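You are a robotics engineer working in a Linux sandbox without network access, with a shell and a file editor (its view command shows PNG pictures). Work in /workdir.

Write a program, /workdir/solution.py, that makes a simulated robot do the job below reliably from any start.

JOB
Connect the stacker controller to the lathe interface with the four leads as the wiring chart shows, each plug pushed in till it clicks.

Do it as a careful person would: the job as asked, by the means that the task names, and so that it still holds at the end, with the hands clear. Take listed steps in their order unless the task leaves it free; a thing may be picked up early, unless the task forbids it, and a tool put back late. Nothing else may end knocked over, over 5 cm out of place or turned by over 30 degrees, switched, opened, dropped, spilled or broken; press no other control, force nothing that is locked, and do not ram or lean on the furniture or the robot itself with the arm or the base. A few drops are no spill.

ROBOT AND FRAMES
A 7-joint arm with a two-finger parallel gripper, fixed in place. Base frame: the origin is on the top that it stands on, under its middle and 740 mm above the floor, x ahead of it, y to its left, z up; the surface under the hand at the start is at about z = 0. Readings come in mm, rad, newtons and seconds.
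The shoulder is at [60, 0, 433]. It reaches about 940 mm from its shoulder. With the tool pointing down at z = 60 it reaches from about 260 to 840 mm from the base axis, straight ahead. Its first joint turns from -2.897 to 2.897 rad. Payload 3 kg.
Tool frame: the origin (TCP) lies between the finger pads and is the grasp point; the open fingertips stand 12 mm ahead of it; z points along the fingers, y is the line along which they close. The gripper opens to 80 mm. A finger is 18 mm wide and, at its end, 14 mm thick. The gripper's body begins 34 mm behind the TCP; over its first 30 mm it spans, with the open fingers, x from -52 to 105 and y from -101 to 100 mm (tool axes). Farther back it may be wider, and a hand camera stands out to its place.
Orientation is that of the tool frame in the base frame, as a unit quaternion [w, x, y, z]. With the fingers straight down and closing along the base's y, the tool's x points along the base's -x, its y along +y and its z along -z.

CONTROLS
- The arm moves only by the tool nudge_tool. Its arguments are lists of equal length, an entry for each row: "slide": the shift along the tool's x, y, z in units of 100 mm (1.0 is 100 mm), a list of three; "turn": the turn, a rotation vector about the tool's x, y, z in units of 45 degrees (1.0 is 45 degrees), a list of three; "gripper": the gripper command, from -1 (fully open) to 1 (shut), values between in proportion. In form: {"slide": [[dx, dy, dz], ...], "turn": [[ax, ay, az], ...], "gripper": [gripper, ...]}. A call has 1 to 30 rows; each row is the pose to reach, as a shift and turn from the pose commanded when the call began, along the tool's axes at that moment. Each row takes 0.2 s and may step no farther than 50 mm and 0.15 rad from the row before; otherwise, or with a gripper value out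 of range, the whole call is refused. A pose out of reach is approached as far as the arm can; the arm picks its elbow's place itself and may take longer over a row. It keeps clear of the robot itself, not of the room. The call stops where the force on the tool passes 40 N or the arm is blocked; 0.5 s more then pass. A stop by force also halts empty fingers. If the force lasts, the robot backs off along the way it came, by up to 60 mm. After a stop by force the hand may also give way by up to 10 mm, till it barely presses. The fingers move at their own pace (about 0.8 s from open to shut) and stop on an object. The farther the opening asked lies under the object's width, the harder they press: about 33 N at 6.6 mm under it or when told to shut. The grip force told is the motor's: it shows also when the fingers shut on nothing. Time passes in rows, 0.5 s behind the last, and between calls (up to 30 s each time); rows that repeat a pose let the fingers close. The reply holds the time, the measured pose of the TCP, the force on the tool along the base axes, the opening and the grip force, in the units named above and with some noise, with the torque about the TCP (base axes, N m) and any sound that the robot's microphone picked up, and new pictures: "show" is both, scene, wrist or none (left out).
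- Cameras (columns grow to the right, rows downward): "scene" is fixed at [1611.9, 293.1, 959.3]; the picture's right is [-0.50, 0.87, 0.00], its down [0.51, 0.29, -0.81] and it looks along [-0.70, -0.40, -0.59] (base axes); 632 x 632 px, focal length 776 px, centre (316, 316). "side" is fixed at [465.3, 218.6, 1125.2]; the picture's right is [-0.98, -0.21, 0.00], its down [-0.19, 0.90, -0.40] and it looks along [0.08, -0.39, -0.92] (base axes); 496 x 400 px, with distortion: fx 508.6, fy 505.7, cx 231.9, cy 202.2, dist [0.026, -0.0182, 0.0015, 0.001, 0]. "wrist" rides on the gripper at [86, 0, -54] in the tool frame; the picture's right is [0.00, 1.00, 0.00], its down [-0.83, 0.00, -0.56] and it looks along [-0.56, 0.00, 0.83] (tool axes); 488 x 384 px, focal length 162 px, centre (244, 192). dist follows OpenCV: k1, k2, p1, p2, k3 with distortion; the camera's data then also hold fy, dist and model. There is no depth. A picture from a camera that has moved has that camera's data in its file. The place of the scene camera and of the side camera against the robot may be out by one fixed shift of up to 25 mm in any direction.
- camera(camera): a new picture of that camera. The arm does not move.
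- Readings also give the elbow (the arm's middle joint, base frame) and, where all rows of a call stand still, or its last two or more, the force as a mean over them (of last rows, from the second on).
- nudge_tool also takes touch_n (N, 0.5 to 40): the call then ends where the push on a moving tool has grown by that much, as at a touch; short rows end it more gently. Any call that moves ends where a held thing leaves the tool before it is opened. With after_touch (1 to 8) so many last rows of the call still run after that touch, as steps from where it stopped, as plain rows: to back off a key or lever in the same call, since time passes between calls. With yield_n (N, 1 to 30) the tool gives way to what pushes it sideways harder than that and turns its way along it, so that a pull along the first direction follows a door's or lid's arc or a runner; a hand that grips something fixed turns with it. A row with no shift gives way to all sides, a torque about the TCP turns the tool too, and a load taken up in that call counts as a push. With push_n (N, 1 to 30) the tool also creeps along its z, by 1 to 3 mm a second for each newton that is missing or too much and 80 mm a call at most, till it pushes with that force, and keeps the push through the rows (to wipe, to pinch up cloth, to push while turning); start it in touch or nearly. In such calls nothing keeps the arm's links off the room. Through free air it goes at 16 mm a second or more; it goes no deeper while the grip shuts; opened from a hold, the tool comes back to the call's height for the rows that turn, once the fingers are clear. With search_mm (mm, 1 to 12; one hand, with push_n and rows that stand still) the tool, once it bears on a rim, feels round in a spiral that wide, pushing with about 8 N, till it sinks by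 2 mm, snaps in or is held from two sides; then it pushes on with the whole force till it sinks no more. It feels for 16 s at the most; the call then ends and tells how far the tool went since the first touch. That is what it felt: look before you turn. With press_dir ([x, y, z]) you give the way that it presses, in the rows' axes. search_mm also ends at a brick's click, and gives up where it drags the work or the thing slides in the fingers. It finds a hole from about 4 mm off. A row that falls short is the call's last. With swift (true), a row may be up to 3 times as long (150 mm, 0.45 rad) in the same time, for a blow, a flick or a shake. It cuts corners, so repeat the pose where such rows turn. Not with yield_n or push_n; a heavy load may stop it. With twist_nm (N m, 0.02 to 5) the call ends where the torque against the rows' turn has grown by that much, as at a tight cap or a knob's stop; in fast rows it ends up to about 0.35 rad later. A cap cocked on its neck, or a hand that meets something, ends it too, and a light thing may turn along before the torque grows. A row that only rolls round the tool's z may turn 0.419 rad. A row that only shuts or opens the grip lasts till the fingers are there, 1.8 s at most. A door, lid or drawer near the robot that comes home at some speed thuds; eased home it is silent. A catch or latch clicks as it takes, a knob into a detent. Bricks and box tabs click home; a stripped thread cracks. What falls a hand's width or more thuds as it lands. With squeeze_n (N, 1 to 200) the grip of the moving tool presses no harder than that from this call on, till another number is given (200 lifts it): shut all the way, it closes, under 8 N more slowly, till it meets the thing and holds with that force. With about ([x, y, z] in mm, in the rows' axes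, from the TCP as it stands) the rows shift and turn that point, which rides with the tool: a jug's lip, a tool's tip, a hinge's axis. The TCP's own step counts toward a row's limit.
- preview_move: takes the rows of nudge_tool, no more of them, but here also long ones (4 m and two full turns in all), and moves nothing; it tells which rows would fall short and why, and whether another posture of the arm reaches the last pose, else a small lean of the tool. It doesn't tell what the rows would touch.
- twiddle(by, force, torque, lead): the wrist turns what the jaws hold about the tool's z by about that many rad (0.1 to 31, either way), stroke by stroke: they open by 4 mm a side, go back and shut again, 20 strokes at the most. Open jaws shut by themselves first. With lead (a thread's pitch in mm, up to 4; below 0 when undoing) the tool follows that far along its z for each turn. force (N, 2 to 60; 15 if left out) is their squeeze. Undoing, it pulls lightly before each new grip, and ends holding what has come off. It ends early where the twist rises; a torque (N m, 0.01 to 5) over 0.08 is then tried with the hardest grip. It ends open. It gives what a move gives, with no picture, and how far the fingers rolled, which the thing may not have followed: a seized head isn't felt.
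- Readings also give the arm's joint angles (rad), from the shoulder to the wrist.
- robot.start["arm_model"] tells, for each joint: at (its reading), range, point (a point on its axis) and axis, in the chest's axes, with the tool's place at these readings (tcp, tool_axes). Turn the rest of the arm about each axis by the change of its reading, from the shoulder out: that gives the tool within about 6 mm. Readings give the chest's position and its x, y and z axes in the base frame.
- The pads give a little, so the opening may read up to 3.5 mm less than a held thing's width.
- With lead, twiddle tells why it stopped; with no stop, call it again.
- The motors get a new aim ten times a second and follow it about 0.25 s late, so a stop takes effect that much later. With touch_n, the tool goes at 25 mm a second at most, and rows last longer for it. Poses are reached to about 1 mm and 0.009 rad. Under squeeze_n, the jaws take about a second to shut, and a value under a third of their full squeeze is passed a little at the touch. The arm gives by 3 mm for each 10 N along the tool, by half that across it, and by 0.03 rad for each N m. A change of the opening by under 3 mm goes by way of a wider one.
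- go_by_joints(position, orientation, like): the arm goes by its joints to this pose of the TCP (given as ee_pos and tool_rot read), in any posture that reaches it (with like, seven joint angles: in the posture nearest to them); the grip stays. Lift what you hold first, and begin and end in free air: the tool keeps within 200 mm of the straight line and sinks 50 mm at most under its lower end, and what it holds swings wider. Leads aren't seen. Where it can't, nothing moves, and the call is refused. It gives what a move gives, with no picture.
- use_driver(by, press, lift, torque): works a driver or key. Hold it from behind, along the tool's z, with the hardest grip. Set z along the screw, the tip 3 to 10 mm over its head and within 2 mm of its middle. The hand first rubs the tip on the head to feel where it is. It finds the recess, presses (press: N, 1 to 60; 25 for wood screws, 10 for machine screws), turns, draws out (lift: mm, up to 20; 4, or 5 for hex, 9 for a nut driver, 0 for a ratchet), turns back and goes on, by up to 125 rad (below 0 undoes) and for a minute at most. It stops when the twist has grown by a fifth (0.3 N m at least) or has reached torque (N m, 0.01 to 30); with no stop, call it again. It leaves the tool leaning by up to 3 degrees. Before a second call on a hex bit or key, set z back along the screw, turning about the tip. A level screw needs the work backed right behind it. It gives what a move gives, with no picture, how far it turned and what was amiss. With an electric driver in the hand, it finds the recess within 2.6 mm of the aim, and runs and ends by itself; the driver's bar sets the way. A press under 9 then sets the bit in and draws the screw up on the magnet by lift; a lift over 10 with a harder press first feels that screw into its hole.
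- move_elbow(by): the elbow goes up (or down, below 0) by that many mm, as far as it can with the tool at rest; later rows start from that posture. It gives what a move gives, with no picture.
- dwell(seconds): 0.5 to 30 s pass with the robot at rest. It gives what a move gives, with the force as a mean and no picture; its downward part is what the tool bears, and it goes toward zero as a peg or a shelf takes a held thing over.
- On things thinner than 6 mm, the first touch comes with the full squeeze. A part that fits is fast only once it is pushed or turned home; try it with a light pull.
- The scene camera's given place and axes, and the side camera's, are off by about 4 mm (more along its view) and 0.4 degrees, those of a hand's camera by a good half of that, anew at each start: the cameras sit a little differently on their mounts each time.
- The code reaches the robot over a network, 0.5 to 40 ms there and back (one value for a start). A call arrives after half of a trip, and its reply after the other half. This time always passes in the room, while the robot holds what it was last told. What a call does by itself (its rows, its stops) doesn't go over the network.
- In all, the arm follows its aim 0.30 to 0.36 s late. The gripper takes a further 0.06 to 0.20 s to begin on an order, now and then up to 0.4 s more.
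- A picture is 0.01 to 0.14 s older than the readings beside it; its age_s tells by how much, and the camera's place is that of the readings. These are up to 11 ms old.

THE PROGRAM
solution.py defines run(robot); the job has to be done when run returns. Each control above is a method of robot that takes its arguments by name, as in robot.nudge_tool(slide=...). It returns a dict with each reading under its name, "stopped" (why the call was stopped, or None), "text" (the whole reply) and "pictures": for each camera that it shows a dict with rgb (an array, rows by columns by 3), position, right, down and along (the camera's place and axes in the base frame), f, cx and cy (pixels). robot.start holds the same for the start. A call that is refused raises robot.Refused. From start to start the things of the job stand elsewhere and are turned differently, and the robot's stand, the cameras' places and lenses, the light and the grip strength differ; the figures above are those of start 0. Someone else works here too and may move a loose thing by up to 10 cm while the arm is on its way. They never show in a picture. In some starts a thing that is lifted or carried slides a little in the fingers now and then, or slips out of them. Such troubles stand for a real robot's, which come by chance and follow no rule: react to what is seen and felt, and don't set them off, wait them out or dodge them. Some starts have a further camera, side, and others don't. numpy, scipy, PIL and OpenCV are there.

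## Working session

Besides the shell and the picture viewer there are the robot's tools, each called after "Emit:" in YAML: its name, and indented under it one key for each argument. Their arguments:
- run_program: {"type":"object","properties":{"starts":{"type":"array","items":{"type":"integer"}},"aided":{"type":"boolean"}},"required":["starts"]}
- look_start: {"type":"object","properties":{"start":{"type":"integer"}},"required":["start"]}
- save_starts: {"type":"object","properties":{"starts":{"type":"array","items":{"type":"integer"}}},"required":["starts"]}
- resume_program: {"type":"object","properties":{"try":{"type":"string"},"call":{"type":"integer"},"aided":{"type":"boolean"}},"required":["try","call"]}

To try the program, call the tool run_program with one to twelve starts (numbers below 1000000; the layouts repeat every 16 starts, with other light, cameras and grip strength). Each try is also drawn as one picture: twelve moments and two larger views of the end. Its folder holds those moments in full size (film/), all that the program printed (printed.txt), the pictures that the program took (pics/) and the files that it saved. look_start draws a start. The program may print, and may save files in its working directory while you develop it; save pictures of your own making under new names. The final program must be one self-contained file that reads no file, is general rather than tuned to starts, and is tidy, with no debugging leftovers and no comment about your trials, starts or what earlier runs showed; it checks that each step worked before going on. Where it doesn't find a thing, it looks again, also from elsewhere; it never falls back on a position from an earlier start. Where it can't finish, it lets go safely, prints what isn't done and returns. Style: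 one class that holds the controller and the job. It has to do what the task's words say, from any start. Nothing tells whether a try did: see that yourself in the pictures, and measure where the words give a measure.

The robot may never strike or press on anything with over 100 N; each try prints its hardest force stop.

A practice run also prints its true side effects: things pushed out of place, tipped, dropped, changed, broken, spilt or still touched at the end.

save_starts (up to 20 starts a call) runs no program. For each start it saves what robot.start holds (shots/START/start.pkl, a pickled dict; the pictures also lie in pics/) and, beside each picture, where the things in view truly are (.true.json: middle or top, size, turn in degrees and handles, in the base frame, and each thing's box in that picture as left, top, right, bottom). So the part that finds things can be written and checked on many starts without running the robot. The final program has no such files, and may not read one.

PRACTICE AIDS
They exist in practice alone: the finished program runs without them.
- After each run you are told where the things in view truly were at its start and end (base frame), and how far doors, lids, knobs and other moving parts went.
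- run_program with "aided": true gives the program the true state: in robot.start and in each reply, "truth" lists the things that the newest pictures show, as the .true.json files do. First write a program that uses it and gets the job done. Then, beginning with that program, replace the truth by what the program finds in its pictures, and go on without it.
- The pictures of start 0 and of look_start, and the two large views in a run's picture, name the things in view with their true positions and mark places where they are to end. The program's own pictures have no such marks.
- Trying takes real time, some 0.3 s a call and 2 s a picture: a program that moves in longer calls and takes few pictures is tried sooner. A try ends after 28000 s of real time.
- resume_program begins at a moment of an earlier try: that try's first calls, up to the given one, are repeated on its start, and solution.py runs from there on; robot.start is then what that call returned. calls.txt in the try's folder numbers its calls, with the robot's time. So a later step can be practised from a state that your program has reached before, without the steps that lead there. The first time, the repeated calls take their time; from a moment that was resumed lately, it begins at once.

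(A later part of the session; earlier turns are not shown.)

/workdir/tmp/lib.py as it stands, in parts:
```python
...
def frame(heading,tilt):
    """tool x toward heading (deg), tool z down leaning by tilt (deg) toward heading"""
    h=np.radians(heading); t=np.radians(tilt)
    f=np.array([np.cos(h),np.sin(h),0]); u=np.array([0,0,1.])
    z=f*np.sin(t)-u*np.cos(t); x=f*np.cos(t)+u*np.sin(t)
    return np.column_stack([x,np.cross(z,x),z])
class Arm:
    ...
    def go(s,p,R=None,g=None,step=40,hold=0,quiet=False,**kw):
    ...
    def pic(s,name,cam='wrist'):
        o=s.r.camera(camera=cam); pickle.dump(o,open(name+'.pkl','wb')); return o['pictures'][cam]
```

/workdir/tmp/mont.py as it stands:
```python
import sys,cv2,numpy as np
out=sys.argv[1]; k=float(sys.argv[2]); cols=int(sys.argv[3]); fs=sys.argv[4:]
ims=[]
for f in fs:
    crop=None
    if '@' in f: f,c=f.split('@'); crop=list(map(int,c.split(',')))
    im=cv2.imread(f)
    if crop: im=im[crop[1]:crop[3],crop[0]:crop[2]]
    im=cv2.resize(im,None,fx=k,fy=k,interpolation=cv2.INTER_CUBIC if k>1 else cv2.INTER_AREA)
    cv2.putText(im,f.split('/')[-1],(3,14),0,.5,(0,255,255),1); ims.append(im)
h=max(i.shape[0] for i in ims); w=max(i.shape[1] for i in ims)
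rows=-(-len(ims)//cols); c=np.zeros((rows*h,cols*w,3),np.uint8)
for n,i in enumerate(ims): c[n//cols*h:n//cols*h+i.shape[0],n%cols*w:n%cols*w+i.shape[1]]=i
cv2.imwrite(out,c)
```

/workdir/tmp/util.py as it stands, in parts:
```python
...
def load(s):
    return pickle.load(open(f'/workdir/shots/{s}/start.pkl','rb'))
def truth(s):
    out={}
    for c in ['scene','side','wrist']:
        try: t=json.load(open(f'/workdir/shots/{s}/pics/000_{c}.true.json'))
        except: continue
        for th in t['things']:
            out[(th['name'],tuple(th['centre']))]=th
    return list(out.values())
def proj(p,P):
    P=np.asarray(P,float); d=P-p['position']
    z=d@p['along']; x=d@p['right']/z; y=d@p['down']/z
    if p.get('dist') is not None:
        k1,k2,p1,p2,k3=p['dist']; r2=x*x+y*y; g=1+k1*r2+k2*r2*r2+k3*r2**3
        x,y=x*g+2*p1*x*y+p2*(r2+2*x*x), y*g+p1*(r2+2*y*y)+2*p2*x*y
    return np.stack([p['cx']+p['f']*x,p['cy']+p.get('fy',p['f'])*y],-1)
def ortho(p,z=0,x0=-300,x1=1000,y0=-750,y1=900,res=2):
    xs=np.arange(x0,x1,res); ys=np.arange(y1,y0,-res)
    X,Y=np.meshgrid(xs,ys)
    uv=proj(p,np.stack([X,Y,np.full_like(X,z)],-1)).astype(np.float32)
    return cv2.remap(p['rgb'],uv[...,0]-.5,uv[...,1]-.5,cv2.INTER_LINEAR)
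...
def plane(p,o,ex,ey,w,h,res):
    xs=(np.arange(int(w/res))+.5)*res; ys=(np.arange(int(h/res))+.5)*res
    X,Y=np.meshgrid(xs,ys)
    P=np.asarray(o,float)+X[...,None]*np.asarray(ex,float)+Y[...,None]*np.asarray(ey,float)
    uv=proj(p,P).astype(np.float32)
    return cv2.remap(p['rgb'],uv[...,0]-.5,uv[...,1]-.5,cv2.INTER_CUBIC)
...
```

```bash
cd /workdir; head -16 runs/004_start0/printed.txt | cut -c1-200; grep -B1 -A14 -i click runs/004_start0/printed.txt | cut -c1-200|head -20; python3 tmp/mont.py tmp/m.png 2 2 $(ls runs/004_start0/pics/*wrist.png | tail -1)@0,0,488,300 $(ls runs/004_start0/pics/*scene.png | tail -1)@200,180,488,480
```

```text
1 [340.2, -312.6, 58.4] [-0.06, -0.05, -0.32] [0.03, 0.01, 0.0] None []
2 [339.8, -314.2, 58.3] [0.15, 0.07, -0.38] [-0.02, -0.04, -0.01] None []
3 [340.5, -315.3, 58.1] [0.16, 0.3, -0.55] [0.02, -0.03, 0.04] None []
4 [340.0, -316.7, 59.0] [-0.29, 0.05, -0.08] [-0.01, 0.03, 0.0] None []
5 [340.6, -317.3, 59.1] [0.14, -0.28, -0.2] [0.0, 0.01, -0.02] None []
6 [340.3, -318.7, 58.6] [0.3, -0.2, -0.63] [0.0, 0.03, -0.02] None []
7 [340.5, -319.2, 58.6] [-1.2, 0.73, 0.21] [0.01, 0.01, -0.07] None []
8 [340.1, -320.1, 58.8] [0.33, 2.35, -0.25] [0.03, -0.07, -0.03] None []
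9 [340.1, -320.6, 58.8] [1.02, 3.19, -0.38] [0.01, -0.01, 0.05] None []
10 [340.0, -320.9, 58.7] [0.83, 3.97, -0.29] [0.04, 0.01, 0.0] None []
11 [340.1, -322.4, 58.8] [-0.43, 3.47, -0.08] [-0.01, -0.02, -0.01] None []
12 [340.1, -322.6, 58.8] [0.59, 3.96, 0.11] [-0.01, 0.01, 0.05] None []
13 [340.2, -323.1, 58.8] [-0.52, 5.84, 0.41] [0.04, 0.03, -0.04] None []
14 [340.1, -323.6, 58.9] [-0.39, 6.91, 0.79] [0.03, 0.0, -0.02] None []
15 [340.1, -323.9, 58.9] [-0.26, 8.75, 1.19] [0.06, -0.01, -0.02] None []
16 [340.0, -324.0, 58.9] [0.07, 8.8, 0.86] [0.04, 0.01, 0.02] None []
```

View /workdir/tmp/m.png

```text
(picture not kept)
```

```bash
cd /workdir; cat tmp/lib.py > solution.py; cat >> solution.py <<'E'
import time
def run(robot):
    a=Arm(robot)
    a.g=1
    p=a.p.copy()
    for i in list(range(6,31,2))+list(range(26,8,-2)):
        o=a.go(p+[0,-i,0],hold=3,quiet=True)
        print(i,o['ee_pos'],o['mean force'],o['torque'],o['stopped'],{k:o[k] for k in o if k not in robot.start})
        if o['mean force'][1]<-9: break
    a.go(p+[0,-17,0],hold=2)
    a.go(a.p,g=.3,hold=3)
    a.go(a.p+[0,20,60])
    a.go([365,-230,60],frame(-90,30))
    a.pic('a8');a.pic('s8','scene')
E
```

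```text
(no output)
```

Emit:
resume_program:
  try: "003_start0"
  call: 14

```text
start 0: the program ran to its end; ended at 51 s after 28 calls; force stops 1, the hardest at 42 N; side effects: none; picture: runs/005_start0/film.png
truly, at the start (base frame, mm): yellow lead middle [552.0, -181.0, 3.0]; yellow plug middle [830.0, -125.0, 7.0], turned -86.0 degrees; yellow plug middle [271.0, -225.0, 7.0], turned -80.0 degrees; blue lead middle [540.0, -150.0, 5.0]; blue plug middle [818.0, -208.0, 7.0], turned -95.0 degrees; blue plug middle [260.0, -97.0, 7.0], turned -96.0 degrees; red lead middle [399.0, -288.0, 3.0]; red plug middle [682.0, -309.0, 7.0], turned -93.0 degrees; red plug middle [115.0, -266.0, 7.0], turned -93.0 degrees; green lead middle [432.0, -138.0, 3.0]; green plug middle [712.0, -127.0, 7.0], turned -95.0 degrees; green plug middle [151.0, -136.0, 7.0], turned -101.0 degrees
truly, at the end (base frame, mm): yellow lead middle [539.0, -188.0, 12.0]; yellow plug middle [814.0, -129.0, 7.0], turned -81.0 degrees; yellow plug middle [340.0, -335.0, 50.0], turned 48.0 degrees; blue lead middle [540.0, -149.0, 5.0]; blue plug middle [818.0, -208.0, 7.0], turned -93.0 degrees; blue plug middle [260.0, -97.0, 7.0], turned -96.0 degrees; red lead middle [399.0, -288.0, 3.0]; red plug middle [682.0, -309.0, 7.0], turned -93.0 degrees; red plug middle [115.0, -266.0, 7.0], turned -93.0 degrees; green lead middle [432.0, -138.0, 3.0]; green plug middle [712.0, -127.0, 7.0], turned -95.0 degrees; green plug middle [151.0, -136.0, 7.0], turned -101.0 degrees
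t 42 N'}
22 [340.0, -332.0, 58.0] [-4.78, 27.44, 2.04] [0.1, 0.08, -0.15] None {'stops so far': '1, the hardest at 42 N'}
20 [340.0, -332.0, 57.9] [-4.51, 22.01, 1.52] [0.13, 0.04, -0.11] None {'stops so far': '1, the hardest at 42 N'}
18 [340.0, -332.0, 57.9] [-2.7, 20.14, 0.58] [0.13, 0.06, -0.11] None {'stops so far': '1, the hardest at 42 N'}
16 [340.0, -332.0, 57.8] [-1.66, 15.1, -0.16] [0.13, -0.02, -0.1] None {'stops so far': '1, the hardest at 42 N'}
14 [340.0, -331.9, 57.8] [-0.84, 10.66, -1.2] [0.18, 0.01, -0.07] None {'stops so far': '1, the hardest at 42 N'}
12 [340.0, -331.9, 57.7] [-1.68, 4.8, -1.65] [0.12, 0.0, -0.03] None {'stops so far': '1, the hardest at 42 N'}
FULL t: 45.7
ee_pos: [340.0, -331.8, 57.7]
tool_rot: [0.113, 0.701, -0.695, 0.11]
ft_force: [0.6, 0.1, -3.4]
mean force: [0.27, 0.98, -3.12]
torque: [0.1, 0.01, -0.04]
opening: 12.8
grip_force: 33.5
joint angles: [-0.681, 0.668, -0.264, 2.267, -2.046, 0.047, -0.408]
elbow: [245.6, -178.0, 632.3]
joints allow a turn about the tool's z of: [2.793, -4.189]
chest position: [0.1, -0.0, 433.1]
chest axes: [[1.0, 0.0, 0.0], [0.0, 1.0, 0.0], [0.0, 0.0, 1.0]]
stops so far: 1, the hardest at 42 N
10 [340.0, -331.8, 57.7] [0.27, 0.98, -3.12] [0.1, 0.01, -0.04] None {'stops so far': '1, the hardest at 42 N'}
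go [ 340.2 -329.6   58.4] -> t: 47.0 | ee_pos: [340.1, -331.8, 57.6] | tool_rot: [0.114, 0.7, -0.696, 0.112] | ft_force: [-0.6, -6.8, -6.1] | mean force: [-0.39, -5.55, -6.5] | torque: [0.07, 0.02, -0.03] | opening: 12.8 | grip_force: 32.9 | joint angles: [-0.681, 0.668, -0.264, 2.269, -2.044, 0.051, -0.407]  | STOP None
go [ 340.2 -329.6   58.4] -> t: 49.0 | ee_pos: [340.0, -331.8, 57.6] | tool_rot: [0.114, 0.7, -0.696, 0.112] | ft_force: [0.0, -0.5, 0.1] | mean force: [0.09, -0.15, -0.17] | torque: [0.0, 0.0, -0.07] | opening: 27.5 | grip_force: 0.0 | joint angles: [-0.684, 0.668, -0.26, 2.269, -2.047, 0.052, -0.405]  | STOP None
go [ 340.2 -309.6  118.4] -> t: 50.1 | ee_pos: [339.8, -308.9, 118.8] | tool_rot: [0.114, 0.7, -0.696, 0.111] | ft_force: [-0.1, -0.7, -0.2] | torque: [0.03, 0.01, 0.04] | opening: 27.5 | grip_force: 0.0 | joint angles: [-0.449, 0.473, -0.485, 2.471, -1.717, -0.005, -0.719]  | STOP None
go [ 365 -230   60] -> t: 51.3 | ee_pos: [364.8, -230.3, 61.0] | tool_rot: [0.185, 0.683, -0.682, 0.186] | ft_force: [0.4, 0.3, 0.9] | torque: [-0.02, 0.04, -0.02] | opening: 27.5 | grip_force: 0.1 | joint angles: [-0.433, 0.564, -0.154, 2.484, -2.04, 0.41, -0.099]  | STOP None
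```

```bash
cd /workdir; grep -E "^[0-9]+ \[|stopped|heard" runs/005_start0/printed.txt | cut -c1-260
```

```text
6 [340.1, -318.5, 58.6] [0.43, 0.09, 0.18] [-0.01, 0.01, 0.02] None {}
8 [340.2, -320.2, 58.6] [-0.59, 1.99, 0.66] [0.0, 0.0, -0.05] None {}
10 [340.3, -321.5, 58.6] [-0.93, 4.12, 0.28] [-0.02, -0.01, -0.05] None {}
12 [340.1, -322.9, 58.9] [-0.36, 5.6, 0.49] [0.02, 0.01, -0.05] None {}
14 [340.2, -323.5, 58.7] [-0.38, 7.73, 0.69] [0.03, 0.0, 0.01] None {}
16 [340.2, -324.9, 58.9] [-0.83, 11.28, 1.63] [0.04, 0.04, -0.03] None {}
18 [340.2, -326.9, 58.7] [-0.37, 9.46, 0.82] [-0.01, 0.0, 0.0] None {}
20 [340.0, -328.8, 58.8] [0.25, 8.84, 1.54] [0.05, -0.01, -0.01] None {'heard': 'snap'}
22 [339.9, -328.9, 58.9] [-0.46, 13.01, 2.27] [0.05, 0.01, -0.01] None {}
24 [339.9, -329.0, 58.9] [-1.19, 18.14, 2.99] [-0.01, -0.02, -0.05] None {}
26 [339.9, -329.0, 59.0] [-0.5, 21.36, 3.07] [0.03, -0.02, 0.0] None {}
stopped in row 3: the force on the tool passed its limit at 42 N (the readings are from after the stop); the commanded pose is now the measured one
28 [339.8, -331.6, 57.8] [-4.44, 38.43, 9.39] [0.02, -0.04, -0.03] stopped in row 3: the force on the tool passed its limit at 42 N (the readings are from after the stop); the commanded pose is now the measured one {'stops so far': '1, the hardest at 42 N', 's
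30 [339.9, -331.8, 58.2] [-4.33, 21.74, 1.95] [0.04, 0.0, -0.18] None {'stops so far': '1, the hardest at 42 N'}
26 [340.0, -332.0, 58.1] [-6.14, 36.62, 3.88] [0.14, 0.11, -0.17] None {'stops so far': '1, the hardest at 42 N'}
24 [340.0, -332.0, 58.0] [-5.74, 32.54, 2.71] [0.12, 0.06, -0.19] None {'stops so far': '1, the hardest at 42 N'}
22 [340.0, -332.0, 58.0] [-4.78, 27.44, 2.04] [0.1, 0.08, -0.15] None {'stops so far': '1, the hardest at 42 N'}
20 [340.0, -332.0, 57.9] [-4.51, 22.01, 1.52] [0.13, 0.04, -0.11] None {'stops so far': '1, the hardest at 42 N'}
18 [340.0, -332.0, 57.9] [-2.7, 20.14, 0.58] [0.13, 0.06, -0.11] None {'stops so far': '1, the hardest at 42 N'}
16 [340.0, -332.0, 57.8] [-1.66, 15.1, -0.16] [0.13, -0.02, -0.1] None {'stops so far': '1, the hardest at 42 N'}
14 [340.0, -331.9, 57.8] [-0.84, 10.66, -1.2] [0.18, 0.01, -0.07] None {'stops so far': '1, the hardest at 42 N'}
12 [340.0, -331.9, 57.7] [-1.68, 4.8, -1.65] [0.12, 0.0, -0.03] None {'stops so far': '1, the hardest at 42 N'}
10 [340.0, -331.8, 57.7] [0.27, 0.98, -3.12] [0.1, 0.01, -0.04] None {'stops so far': '1, the hardest at 42 N'}
```

```bash
cd /workdir; python3 -c "
import sys; sys.path.insert(0,'tmp')
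from util import *
ims=[]
for s in range(16):
    d=load(s)
    print(s,d['chest position'],d['joint angles'],d['arm_model']['point'][0],d['opening'],d['arm_model']['range'][6])
    o=ortho(d['pictures']['scene'],z=100,res=2,x0=-350,x1=400,y0=-350,y1=350)
    o=(255*(o/255.)**.6).astype(np.uint8)
    for g in range(-300,400,100):
        cv2.line(o,((g+350)//2,0),((g+350)//2,350),(255,0,255) if g==0 else (0,200,200),1); cv2.line(o,(0,(350-g)//2),(375,(350-g)//2),(255,0,255) if g==0 else (0,200,200),1)
    cv2.putText(o,str(s),(5,25),0,1,(255,0,0),2)
    ims.append(o)
cv2.imwrite('tmp/o.png',np.vstack([np.hstack(ims[4*i:4*i+4]) for i in range(4)])[:,:,::-1])
"
```

```text
0 [0.1, -0.0, 433.1] [-0.864, -0.311, 0.0, 2.733, 0.0, 0.717, -0.864] [60.0, 0.0, 0.0] 79.8 [-3.64774, 2.07694]
1 [0.1, 0.0, 432.9] [0.942, -0.473, 0.01, 2.742, 0.007, 0.873, 0.948] [60.0, 0.0, 0.0] 79.9 [-3.64774, 2.07694]
2 [0.0, -0.0, 432.9] [0.054, -0.159, -0.08, 2.621, -0.021, 0.677, -0.007] [60.0, 0.0, 0.0] 79.8 [-3.64774, 2.07694]
3 [-0.2, 0.1, 433.1] [-0.787, 0.01, -0.026, 2.3, 0.0, 0.831, -0.813] [60.0, 0.0, 0.0] 80.1 [-3.64774, 2.07694]
4 [0.1, -0.0, 433.0] [-0.778, -0.066, -0.023, 2.581, -0.003, 0.627, -0.799] [60.0, 0.0, 0.0] 80.1 [-3.64774, 2.07694]
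5 [0.1, 0.1, 432.9] [-1.014, -0.182, -0.005, 2.571, -0.002, 0.75, -1.018] [60.0, 0.0, 0.0] 80.2 [-3.64774, 2.07694]
6 [0.1, 0.0, 432.8] [0.384, -0.265, 0.019, 2.66, 0.007, 0.745, 0.396] [60.0, 0.0, 0.0] 80.1 [-3.64774, 2.07694]
7 [-0.0, 0.1, 433.0] [-1.016, 0.045, -0.014, 2.351, 0.002, 0.745, -1.03] [60.0, 0.0, 0.0] 79.8 [-3.64774, 2.07694]
8 [-0.1, -0.1, 433.2] [-0.838, -0.161, -0.005, 2.59, -0.002, 0.71, -0.841] [60.0, 0.0, 0.0] 80.1 [-3.64774, 2.07694]
9 [0.2, 0.1, 433.1] [0.009, -0.106, 0.042, 2.532, 0.007, 0.716, 0.047] [60.0, 0.0, 0.0] 80.1 [-3.64774, 2.07694]
10 [-0.1, 0.0, 433.0] [-1.524, -0.019, -0.01, 2.292, 0.0, 0.871, -1.534] [60.0, 0.0, 0.0] 80.1 [-3.64774, 2.07694]
11 [-0.0, -0.1, 432.9] [0.562, -0.155, 0.052, 2.428, 0.01, 0.871, 0.606] [60.0, 0.0, 0.0] 79.9 [-3.64774, 2.07694]
12 [0.0, -0.1, 432.9] [0.063, -0.293, -0.419, 2.548, -0.155, 0.869, -0.241] [60.0, 0.0, 0.0] 80.0 [-3.64774, 2.07694]
13 [-0.1, 0.1, 433.0] [0.421, -0.195, -0.672, 2.546, -0.178, 0.756, -0.112] [60.0, 0.0, 0.0] 80.1 [-3.64774, 2.07694]
14 [0.1, -0.1, 433.0] [0.682, -0.517, 0.049, 2.759, 0.03, 0.899, 0.705] [60.0, 0.0, 0.0] 80.0 [-3.64774, 2.07694]
15 [0.0, 0.0, 433.1] [0.648, -0.274, -0.049, 2.515, -0.017, 0.901, 0.611] [60.0, 0.0, 0.0] 80.1 [-3.64774, 2.07694]
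```

View /workdir/tmp/o.png

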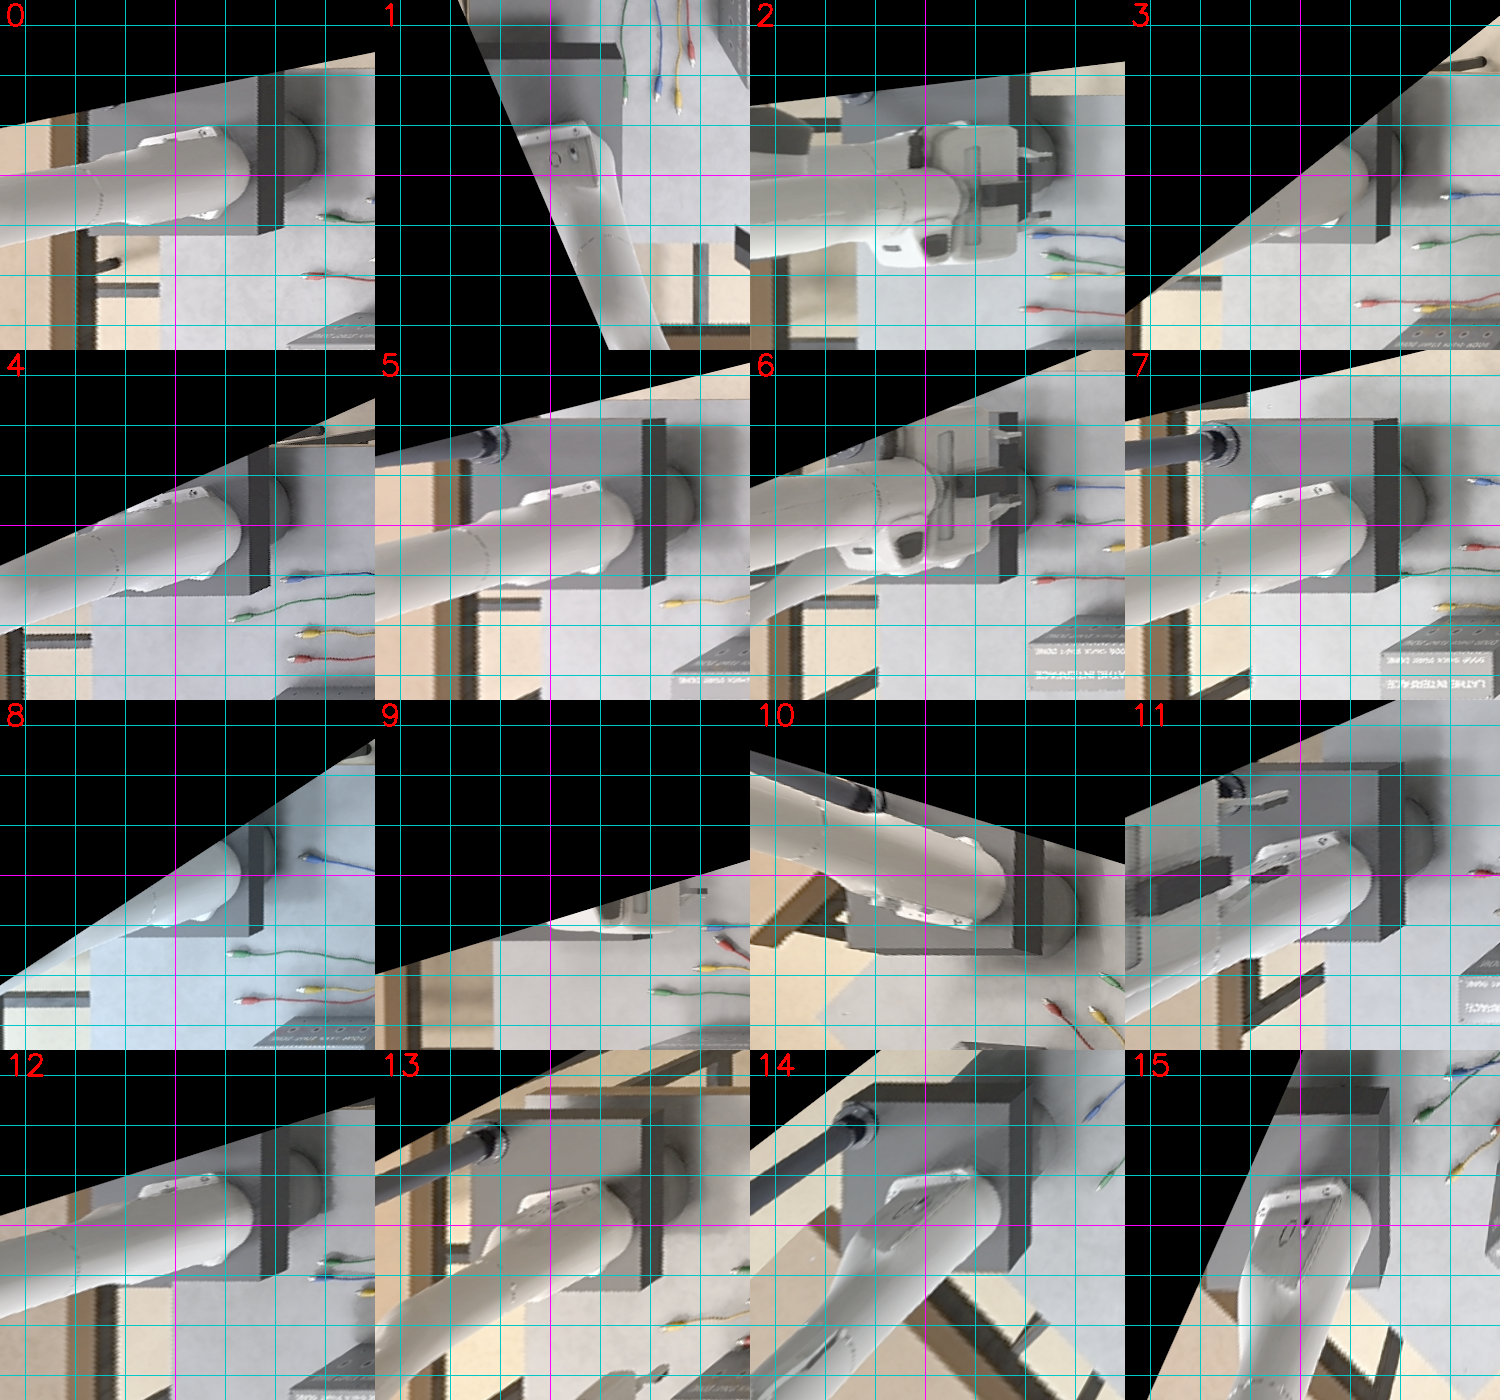

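```bash
cd /workdir; cat > tmp/col.py <<'E'
import sys; sys.path.insert(0,'tmp')
from util import *
def chroma(rgb,ref):
    x=np.log((rgb.astype(np.float32)+12)/(np.asarray(ref,np.float32)+12))
    a=x[...,0]-x[...,1]; b=(x[...,0]+x[...,1])/2-x[...,2]
    return a*.866,b
for s in range(16):
    d=load(s); line=f'{s:2d}'
    for cam in ('scene','wrist'):
        p=d['pictures'][cam]; rgb=p['rgb']
        t=json.load(open(f'shots/{s}/pics/000_{cam}.true.json'))['things']
        pts=np.array([x['centre'] for x in truth(s)]); c=pts.mean(0)
        g=c+np.c_[np.random.randn(3000,2)*120,np.zeros(3000)]
        uv=proj(p,g).astype(int); ok=(uv[:,0]>=0)&(uv[:,1]>=0)&(uv[:,0]<rgb.shape[1])&(uv[:,1]<rgb.shape[0])
        ref=np.median(rgb[uv[ok,1],uv[ok,0]],0)
        a,b=chroma(rgb,ref)
        line+=f' {cam} {ref.astype(int)}'
        for col in ('red','yellow','green','blue'):
            best=None
            for x in t:
                if x['name']==col+' plug':
                    l,tp,r,bt=x['box']; A=a[max(tp,0):bt,max(l,0):r].ravel(); B=b[max(tp,0):bt,max(l,0):r].ravel()
                    if len(A)>10:
                        k=np.argsort(-np.hypot(A,B))[:max(3,len(A)//12)]
                        v=(np.median(np.hypot(A,B)[k]),np.degrees(np.arctan2(np.median(B[k]),np.median(A[k]))))
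                        if best is None or v[0]>best[0]: best=v
            line+=f' {col[0]}:%.2f/%4d'%best if best else ' --------   '
    print(line)
E
python3 tmp/col.py
```

```text
Traceback (most recent call last):
  File "/workdir/tmp/col.py", line 22, in <module>
    l,tp,r,bt=x['box']; A=a[max(tp,0):bt,max(l,0):r].ravel(); B=b[max(tp,0):bt,max(l,0):r].ravel()
              ~^^^^^^^
KeyError: 'box'
```

```bash
cd /workdir; sed -i "s/if x\['name'\]==col+' plug':/if x['name']==col+' plug' and 'box' in x:/" tmp/col.py; python3 tmp/col.py
```

```text
 0 scene [143 140 142] r:0.97/  33 y:1.10/  79 g:0.55/ 161 b:0.72/-113 wrist [110 106 107] r:1.03/  34 y:1.42/  83 g:0.51/ 164 b:0.79/-114
 1 scene [136 135 140] r:0.81/  33 y:0.95/  79 g:0.40/ 162 b:0.75/-113 wrist [137 138 144] r:1.06/  35 y:1.26/  81 g:0.61/ 164 b:0.84/-116
 2 scene [146 151 153] r:0.85/  33 y:1.03/  81 g:0.45/ 163 b:0.69/-113 wrist [168 164 165] r:0.91/  34 y:1.13/  81 g:0.44/ 163 b:0.73/-113
 3 scene [145 143 141] r:0.83/  34 y:0.99/  80 g:0.43/ 162 b:0.70/-112 wrist [132 131 129] r:1.00/  34 y:1.08/  81 g:0.51/ 163 b:0.81/-115
 4 scene [133 134 143] r:1.01/  33 y:1.20/  80 g:0.52/-115 b:0.83/-113 wrist [130 129 134] r:1.00/  33 y:1.24/  82 g:0.57/ 167 --------   
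 5 scene [157 153 156] r:0.82/  33 y:0.91/  79 g:0.43/ 162 b:0.67/-111 wrist [145 142 142] r:0.98/  34 y:0.92/  79 g:0.54/ 163 b:0.79/-114
 6 scene [151 149 150] r:0.89/  32 y:1.03/  80 g:0.45/ 162 b:0.73/-114 wrist [136 134 133] r:0.88/  34 y:1.23/  81 g:0.45/ 163 b:0.72/-112
 7 scene [157 155 155] r:0.99/  34 y:1.00/  81 g:0.45/ 160 b:0.75/-114 wrist [158 155 163] r:0.98/  33 --------    g:0.48/ 162 --------   
 8 scene [131 150 168] r:0.82/  31 y:1.06/  80 g:0.52/ 172 b:0.77/-116 wrist [144 147 152] r:0.95/  33 y:1.32/  82 g:0.49/ 162 b:0.78/-114
 9 scene [149 142 140] r:1.05/  36 y:1.13/  81 g:0.52/ 161 b:0.74/-114 wrist [170 164 161] r:1.03/  34 y:1.36/  82 g:0.53/ 161 b:0.77/-113
10 scene [147 140 132] r:1.07/  37 y:1.22/  79 g:0.51/ 154 b:0.74/-113 wrist [169 163 157] r:0.86/  34 y:1.03/  81 g:0.46/ 162 b:0.69/-112
11 scene [147 149 154] r:1.14/  32 y:1.07/  80 g:0.52/ 165 b:0.85/-114 wrist [157 154 155] r:0.97/  35 y:1.20/  80 g:0.47/ 163 b:0.76/-114
12 scene [114 115 115] r:0.96/  35 y:1.34/  81 g:0.61/  42 b:0.78/-114 wrist [134 136 137] r:1.12/  34 y:1.40/  82 g:0.57/ 163 b:0.86/-116
13 scene [159 151 141] r:0.98/  36 y:1.07/  78 g:0.51/ 143 b:0.67/-108 wrist [159 147 141] r:0.91/  33 y:1.14/  82 g:0.45/ 161 b:0.69/-112
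14 scene [134 138 141] r:0.86/  34 y:1.02/  81 g:0.40/ 160 b:0.70/-112 wrist [127 126 130] r:0.87/  35 y:1.06/  81 g:0.46/ 162 b:0.77/-113
15 scene [135 135 138] r:0.92/  37 y:1.05/  79 g:0.55/ 157 b:0.77/-114 wrist [144 138 138] r:1.08/  35 y:1.10/  80 g:0.56/ 162 b:0.81/-115
```

```bash
mkdir -p /workdir/src; cd /workdir; cat > src/a_base.py <<'E'
"""Wires the stacker controller to the lathe interface as the wiring chart shows.

Lengths are in mm, forces in N and angles in rad unless a name says otherwise.
"""
from itertools import permutations
from types import SimpleNamespace as Record

import cv2
import numpy as np
from scipy import ndimage
from scipy.optimize import least_squares
from scipy.spatial import cKDTree
from scipy.spatial.transform import Rotation

UP = np.array([0.0, 0.0, 1.0])
SHOULDER = np.array([60.0, 0.0, 433.0])

# Hue and full strength of each lead's colour in the log-chroma plane.
COLOURS = {'red': (np.radians(34), 0.95), 'yellow': (np.radians(81), 1.15),
           'green': (np.radians(162), 0.5), 'blue': (np.radians(-114), 0.76)}


# ---------------------------------------------------------------- geometry

def unit(v):
    return v / np.linalg.norm(v)


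def level(angle):
    """The horizontal unit vector with this bearing."""
    return np.array([np.cos(angle), np.sin(angle), 0.0])


def bearing(v):
    return np.arctan2(v[1], v[0])


def wrap(angle):
    return (angle + np.pi) % (2 * np.pi) - np.pi


def at_height(point, z):
    return np.array([point[0], point[1], z])


def tool_axes(heading, lean):
    """Tool frame with its camera side toward heading and the fingers leaning that way."""
    ahead = level(heading)
    x = ahead * np.cos(lean) + UP * np.sin(lean)
    z = ahead * np.sin(lean) - UP * np.cos(lean)
    return np.column_stack([x, np.cross(z, x), z])


def wrist_heading(point, heading):
    """The heading counted on in the way that the wrist can turn to it at this point."""
    middle = bearing(point - SHOULDER) + np.radians(228)
    return middle + wrap(heading - middle)


# ---------------------------------------------------------------- pictures

def make_view(picture):
    return Record(rgb=picture['rgb'], place=np.array(picture['position'], float),
                  axes=np.column_stack([picture['right'], picture['down'], picture['along']]),
                  f=float(picture['f']), centre=np.array([picture['cx'], picture['cy']]) - 0.5)


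def project(view, points):
    """Pixel indices (column, row) of points; those behind the camera land outside."""
    local = (np.asarray(points) - view.place) @ view.axes
    depth = local[..., 2:]
    return np.where(depth > 1, view.centre + view.f * local[..., :2] / np.maximum(depth, 1), -999)


def sample(view, image, points, outside=0.0):
    """The image's values where a 2-D array of points appears in the view."""
    uv = np.clip(project(view, points), -999, 9999).astype(np.float32)
    return cv2.remap(image, uv[..., 0], uv[..., 1], cv2.INTER_LINEAR,
                     borderMode=cv2.BORDER_CONSTANT, borderValue=(outside,) * 4)


def plane_grid(middle, across, down, width, height, step):
    """Points on a rectangle, as rows by columns by 3."""
    a = np.arange(-width / 2, width / 2 + step / 2, step)
    b = np.arange(-height / 2, height / 2 + step / 2, step)
    return middle + a[None, :, None] * across + b[:, None, None] * down


def chroma(rgb):
    """Log-chroma strength and hue, with the picture's greys taken as neutral."""
    log = np.log(rgb.astype(np.float32) + 12)
    ab = np.dstack([0.866 * (log[..., 0] - log[..., 1]),
                    (log[..., 0] + log[..., 1]) / 2 - log[..., 2]])
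    some, grey = ab[::3, ::3].reshape(-1, 2), np.zeros(2, np.float32)
    for radius in (0.25, 0.15, 0.1, 0.07):
        near = np.linalg.norm(some - grey, axis=1) < radius
        if near.any():
            grey = np.median(some[near], axis=0)
    ab -= grey
    return np.hypot(ab[..., 0], ab[..., 1]), np.arctan2(ab[..., 1], ab[..., 0])


def colour_images(rgb):
    """For each lead, how fully each pixel has its colour (0 to about 1)."""
    strength, hue = chroma(rgb)
    images = {}
    for name, (own_hue, full) in COLOURS.items():
        off = np.abs(wrap(hue - own_hue)) / np.radians(17 if name in ('red', 'yellow') else 30)
        images[name] = (strength / full * np.clip(2.5 - 2 * off, 0, 1)).astype(np.float32)
    return images


def find_work_area(view):
    """Middle and lengthwise bearing of the leads and their points, from a far view, or None."""
    grid = plane_grid(4 * UP, level(0), level(np.pi / 2), 2000, 2000, 2.5)
    within = np.linalg.norm(grid, axis=2) < 980
    found = []
    for image in colour_images(view.rgb).values():
        top = sample(view, image, grid)
        thin = cv2.morphologyEx(top, cv2.MORPH_TOPHAT, np.ones((7, 7), np.uint8))
        mask = (thin > 0.22) & within
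        count, labels = cv2.connectedComponents(cv2.dilate(mask.astype(np.uint8), np.ones((9, 9))))
        parts = [grid[mask & (labels == i)] for i in range(1, count)]
        parts = [p for p in parts if len(p) > 60 and 380 < np.linalg.norm(np.ptp(p, axis=0)) < 720]
        if parts:
            found.append(max(parts, key=lambda p: np.linalg.norm(np.ptp(p, axis=0))))
    if len(found) < 2:
        return None
    middles = np.array([p.mean(axis=0) for p in found])
    middle = np.median(middles, axis=0)
    found = [p for p, m in zip(found, middles) if np.linalg.norm(m - middle) < 280] or found
    spread = np.vstack([p - p.mean(axis=0) for p in found])
    along = np.linalg.svd(spread, full_matrices=False)[2][0]
    points = np.vstack(found)
    middle = at_height(points.mean(axis=0), 0)
    return Record(middle=middle, along=level(bearing(along * np.sign(along @ middle))), points=points)
E
cat > tmp/t_area.py <<'E'
import sys; sys.path[:0]=['tmp','src']
from util import load,truth
from a_base import *
import time
for s in range(16):
    d=load(s); t=time.time(); a=find_work_area(make_view(d['pictures']['scene']))
    c=np.array([x['centre'] for x in truth(s) if 'plug' in x['name']]).mean(0)
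    n=np.cross(UP,a.along)
    print(s,a.middle.round(),c.round(),np.degrees(bearing(a.along)).round(),len(a.points),np.percentile((a.points-a.middle)@n,[2,98]).round(),round(time.time()-t,2), np.sign((d['pictures']['scene']['position']-a.middle)@n))
E
python3 tmp/t_area.py
```

```text
0 [ 481. -180.    0.] [ 480. -187.    7.] -1.0 2813 [-113.   88.] 0.31 1.0
1 [257. 349.   0.] [263. 336.   7.] 94.0 2645 [-115.  133.] 0.22 1.0
2 [ 371. -214.    0.] [ 371. -227.    7.] 3.0 1892 [-128.   99.] 0.22 1.0
3 [ 433. -224.    0.] [ 435. -209.    7.] 3.0 2727 [-110.  151.] 0.22 1.0
4 [ 376. -235.    0.] [ 383. -225.    7.] 6.0 3001 [-131.  103.] 0.22 1.0
5 [ 536. -138.    0.] [ 507. -141.    7.] 4.0 2613 [-112.  136.] 0.21 1.0
6 [468. -63.   0.] [478. -76.   7.] -2.0 2664 [-107.  124.] 0.16 1.0
7 [ 458. -121.    0.] [ 453. -116.    7.] -2.0 2959 [-122.  163.] 0.19 1.0
8 [ 366. -173.    0.] [ 391. -201.    7.] 0.0 2006 [-139.  174.] 0.19 1.0
9 [ 453. -199.    0.] [ 459. -186.    7.] -0.0 1975 [-92. 107.] 0.21 1.0
10 [ 389. -410.    0.] [ 380. -398.    7.] -48.0 3329 [-116.  134.] 0.23 1.0
11 [564. -55.   0.] [565. -43.   7.] 2.0 3052 [-92. 121.] 0.2 1.0
12 [ 490. -183.    0.] [ 477. -190.    7.] 5.0 2808 [-69.  69.] 0.2 1.0
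13 [305.   1.   0.] [ 494. -228.    7.] 9.0 385 [-335.  308.] 0.21 1.0
14 [475. 211.   0.] [476. 196.   7.] 50.0 2663 [-95. 123.] 0.24 1.0
15 [536. 221.   0.] [483. 216.   7.] 40.0 2552 [-57. 111.] 0.22 1.0
```

```bash
cd /workdir; python3 - <<'E'
s=open('src/a_base.py').read()
i=s.index('def find_work_area')
s=s[:i]+'''def find_work_area(view):
    """Middle, lengthwise direction and points of the leads in a far view, or None."""
    grid = plane_grid(4 * UP, level(0), level(np.pi / 2), 2000, 2000, 2.5)
    within = np.linalg.norm(grid, axis=2) < 980
    found = []
    for image in colour_images(view.rgb).values():
        top = sample(view, image, grid)
        thin = cv2.morphologyEx(top, cv2.MORPH_TOPHAT, np.ones((7, 7), np.uint8))
        broad = cv2.dilate(cv2.erode(top, np.ones((11, 11))), np.ones((21, 21))) > 0.12
        for threshold in (0.25, 0.18, 0.12):
            mask = (thin > threshold) & within & ~broad
            count, labels = cv2.connectedComponents(cv2.dilate(mask.astype(np.uint8), np.ones((9, 9))))
            parts = [grid[mask & (labels == i)] for i in range(1, count)]
            parts = [p for p in parts if len(p) > 150 and 420 < np.linalg.norm(np.ptp(p, axis=0)) < 700]
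            if parts:
                found.append(max(parts, key=len))
                break
    middles = np.array([p.mean(axis=0) for p in found])
    found = [p for p, m in zip(found, middles) if (np.linalg.norm(middles - m, axis=1) < 280).sum() > 1]
    if not found:
        return None
    points = np.vstack(found)
    middle = at_height(points.mean(axis=0), 0)
    along = np.linalg.svd(np.vstack([p - p.mean(axis=0) for p in found]), full_matrices=False)[2][0]
    return Record(middle=middle, along=level(bearing(along * np.sign(along @ middle))), points=points)
'''
open('src/a_base.py','w').write(s)
E
python3 tmp/t_area.py
```

```text
0 [ 481. -180.    0.] [ 480. -187.    7.] -1.0 2632 [-113.   87.] 0.26 1.0
1 [257. 350.   0.] [263. 336.   7.] 94.0 2425 [-115.  133.] 0.2 1.0
2 [ 382. -216.    0.] [ 371. -227.    7.] 3.0 2555 [-123.  100.] 0.18 1.0
3 [ 435. -222.    0.] [ 435. -209.    7.] 3.0 2483 [-112.  150.] 0.19 1.0
4 [ 377. -234.    0.] [ 383. -225.    7.] 6.0 2817 [-133.  101.] 0.19 1.0
5 [ 543. -136.    0.] [ 507. -141.    7.] 4.0 2399 [-114.  134.] 0.18 1.0
6 [470. -63.   0.] [478. -76.   7.] -2.0 2473 [-108.  123.] 0.19 1.0
7 [ 459. -120.    0.] [ 453. -116.    7.] -2.0 2773 [-123.  162.] 0.19 1.0
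8 [ 400. -203.    0.] [ 391. -201.    7.] -0.0 2642 [-107.  201.] 0.2 1.0
9 [ 452. -199.    0.] [ 459. -186.    7.] -0.0 1866 [-92. 106.] 0.2 1.0
10 [ 390. -409.    0.] [ 380. -398.    7.] -48.0 3117 [-117.  133.] 0.23 1.0
11 [566. -55.   0.] [565. -43.   7.] 2.0 2851 [-92. 119.] 0.2 1.0
12 [ 494. -183.    0.] [ 477. -190.    7.] 5.0 2586 [-68.  70.] 0.23 1.0Traceback (most recent call last):
  File "/workdir/tmp/t_area.py", line 8, in <module>
    n=np.cross(UP,a.along)
                  ^^^^^^^
AttributeError: 'NoneType' object has no attribute 'along'
```

```bash
cd /workdir; python3 - <<'E'
import sys; sys.path[:0]=['tmp','src']
from util import load
from a_base import *
v=make_view(load(13)['pictures']['scene'])
im=colour_images(v.rgb)
out=[v.rgb[260:380,250:450]]+[np.dstack([np.clip(i[260:380,250:450]*400,0,255).astype(np.uint8)]*3) for i in im.values()]
cv2.imwrite('tmp/m.png',cv2.resize(np.hstack(out),None,fx=1.7,fy=1.7)[:,:,::-1])
E
```

```text
(no output)
```

View /workdir/tmp/m.png

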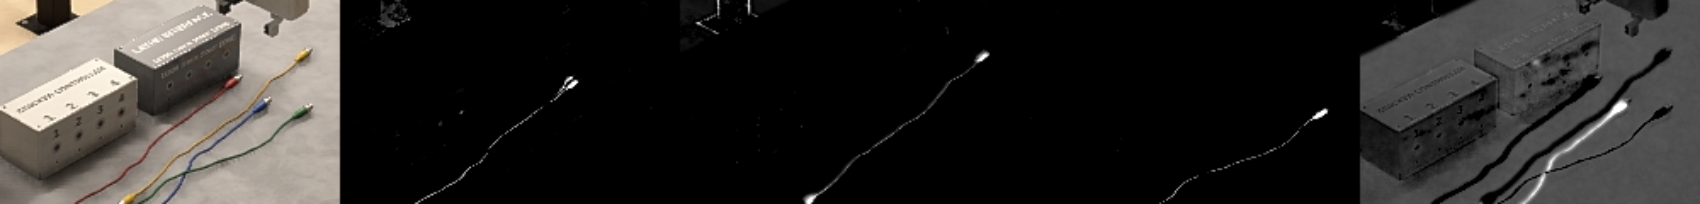

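```bash
cd /workdir; python3 - <<'E'
s=open('src/a_base.py').read()
i=s.index("    some, grey = ab[::3"); j=s.index("    return np.hypot(ab")
s=s[:i]+'''    rows, columns = rgb.shape[:2]
    some = ab[rows // 6:rows * 4 // 5:2, columns // 6:columns * 5 // 6:2].reshape(-1, 2)
    counts, edges, _ = np.histogram2d(*some.T, bins=80, range=[(-0.4, 0.4)] * 2)
    steps = edges[:-1] + 0.005
    counts = ndimage.gaussian_filter(counts, 2) * np.exp(-np.add.outer(steps ** 2, steps ** 2) / 0.03)
    ab -= steps[list(np.unravel_index(counts.argmax(), counts.shape))].astype(np.float32)
'''+s[j:]
open('src/a_base.py','w').write(s)
E
python3 tmp/t_area.py | tail -9
cat > tmp/collect.py <<'E'
import pickle, time
class Arm:
    def __init__(s,robot):
        s.r=robot; s.o=robot.start; s.p=np.array(s.o['ee_pos']); q=s.o['tool_rot']; s.R=Rotation.from_quat(q[1:]+q[:1]).as_matrix()
        s.h=wrist_heading(s.p,bearing(s.R[:,0])); s.l=0.; s.g=-1; s.pics=[]
    def go(s,p,h,l):
        h=wrist_heading(p,h)
        n=int(max(np.linalg.norm(p-s.p)/40,np.hypot(h-s.h,l-s.l)/.13))+1
        poses=[(s.p+(p-s.p)*f,tool_axes(s.h+(h-s.h)*f,s.l+(l-s.l)*f)) for f in np.arange(1,n+1)/n]
        poses+=poses[-1:]*2
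        while poses:
            part,poses=poses[:22],poses[22:]
            o=s.r.nudge_tool(slide=[(s.R.T@(a-s.p)/100).tolist() for a,b in part],turn=[(Rotation.from_matrix(s.R.T@b).as_rotvec()/(np.pi/4)).tolist() for a,b in part],gripper=[s.g]*len(part))
            s.p,s.R=part[-1]
            if o['stopped']: print('STOP',o['text']); raise SystemExit
        s.h,s.l=h,l
        o=s.r.camera(camera='wrist'); s.pics.append(o)
        print(p.round(),round(np.degrees(h)),o['ee_pos'],o['joint angles'])
def run(robot):
    a=Arm(robot); t=time.time()
    w=find_work_area(make_view(robot.start['pictures']['scene']))
    n=np.cross(UP,w.along); edge=np.percentile((w.points-w.middle)@n,2)
    hb=bearing(-n); r=np.radians
    a.go(w.middle+n*60+UP*300,hb,r(34))
    m=w.middle+n*edge
    a.go(m+w.along*100+n*90+UP*140,hb,r(42))
    a.go(m-w.along*100+n*90+UP*140,hb,r(42))
    a.go(m-w.along*100+n*90+UP*140,hb-r(50),r(30))
    a.go(m+w.along*50+n*90+UP*140,hb+r(50),r(30))
    a.go(w.middle+w.along*180+n*60+UP*200,hb,r(34))
    a.go(w.middle-w.along*130+n*40+UP*200,hb,r(34))
    a.go(m+n*40+UP*140,hb+np.pi,0)
    a.g=.4
    a.go(m+n*40+w.along*80+UP*140,hb+np.pi,0)
    pickle.dump(a.pics,open('pics.pkl','wb'))
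    print('real',time.time()-t)
E
cat src/a_base.py tmp/collect.py > solution.py
```

```text
0 [ 481. -180.    0.] [ 480. -187.    7.] -1.0 2636 [-113.   87.] 0.28 1.0
1 [257. 350.   0.] [263. 336.   7.] 94.0 2421 [-115.  132.] 0.19 1.0
2 [ 382. -216.    0.] [ 371. -227.    7.] 3.0 2573 [-123.  100.] 0.19 1.0
3 [ 434. -221.    0.] [ 435. -209.    7.] 3.0 2487 [-113.  149.] 0.15 1.0
4 [ 378. -234.    0.] [ 383. -225.    7.] 6.0 2820 [-132.  102.] 0.2 1.0
5 [ 543. -136.    0.] [ 507. -141.    7.] 4.0 2407 [-114.  134.] 0.2 1.0
6 [469. -63.   0.] [478. -76.   7.] -2.0 2476 [-108.  123.] 0.2 1.0
7 [ 460. -121.    0.] [ 453. -116.    7.] -2.0 2789 [-122.  163.] 0.18 1.0
Traceback (most recent call last):
  File "/workdir/tmp/t_area.py", line 8, in <module>
    n=np.cross(UP,a.along)
                  ^^^^^^^
AttributeError: 'NoneType' object has no attribute 'along'
```

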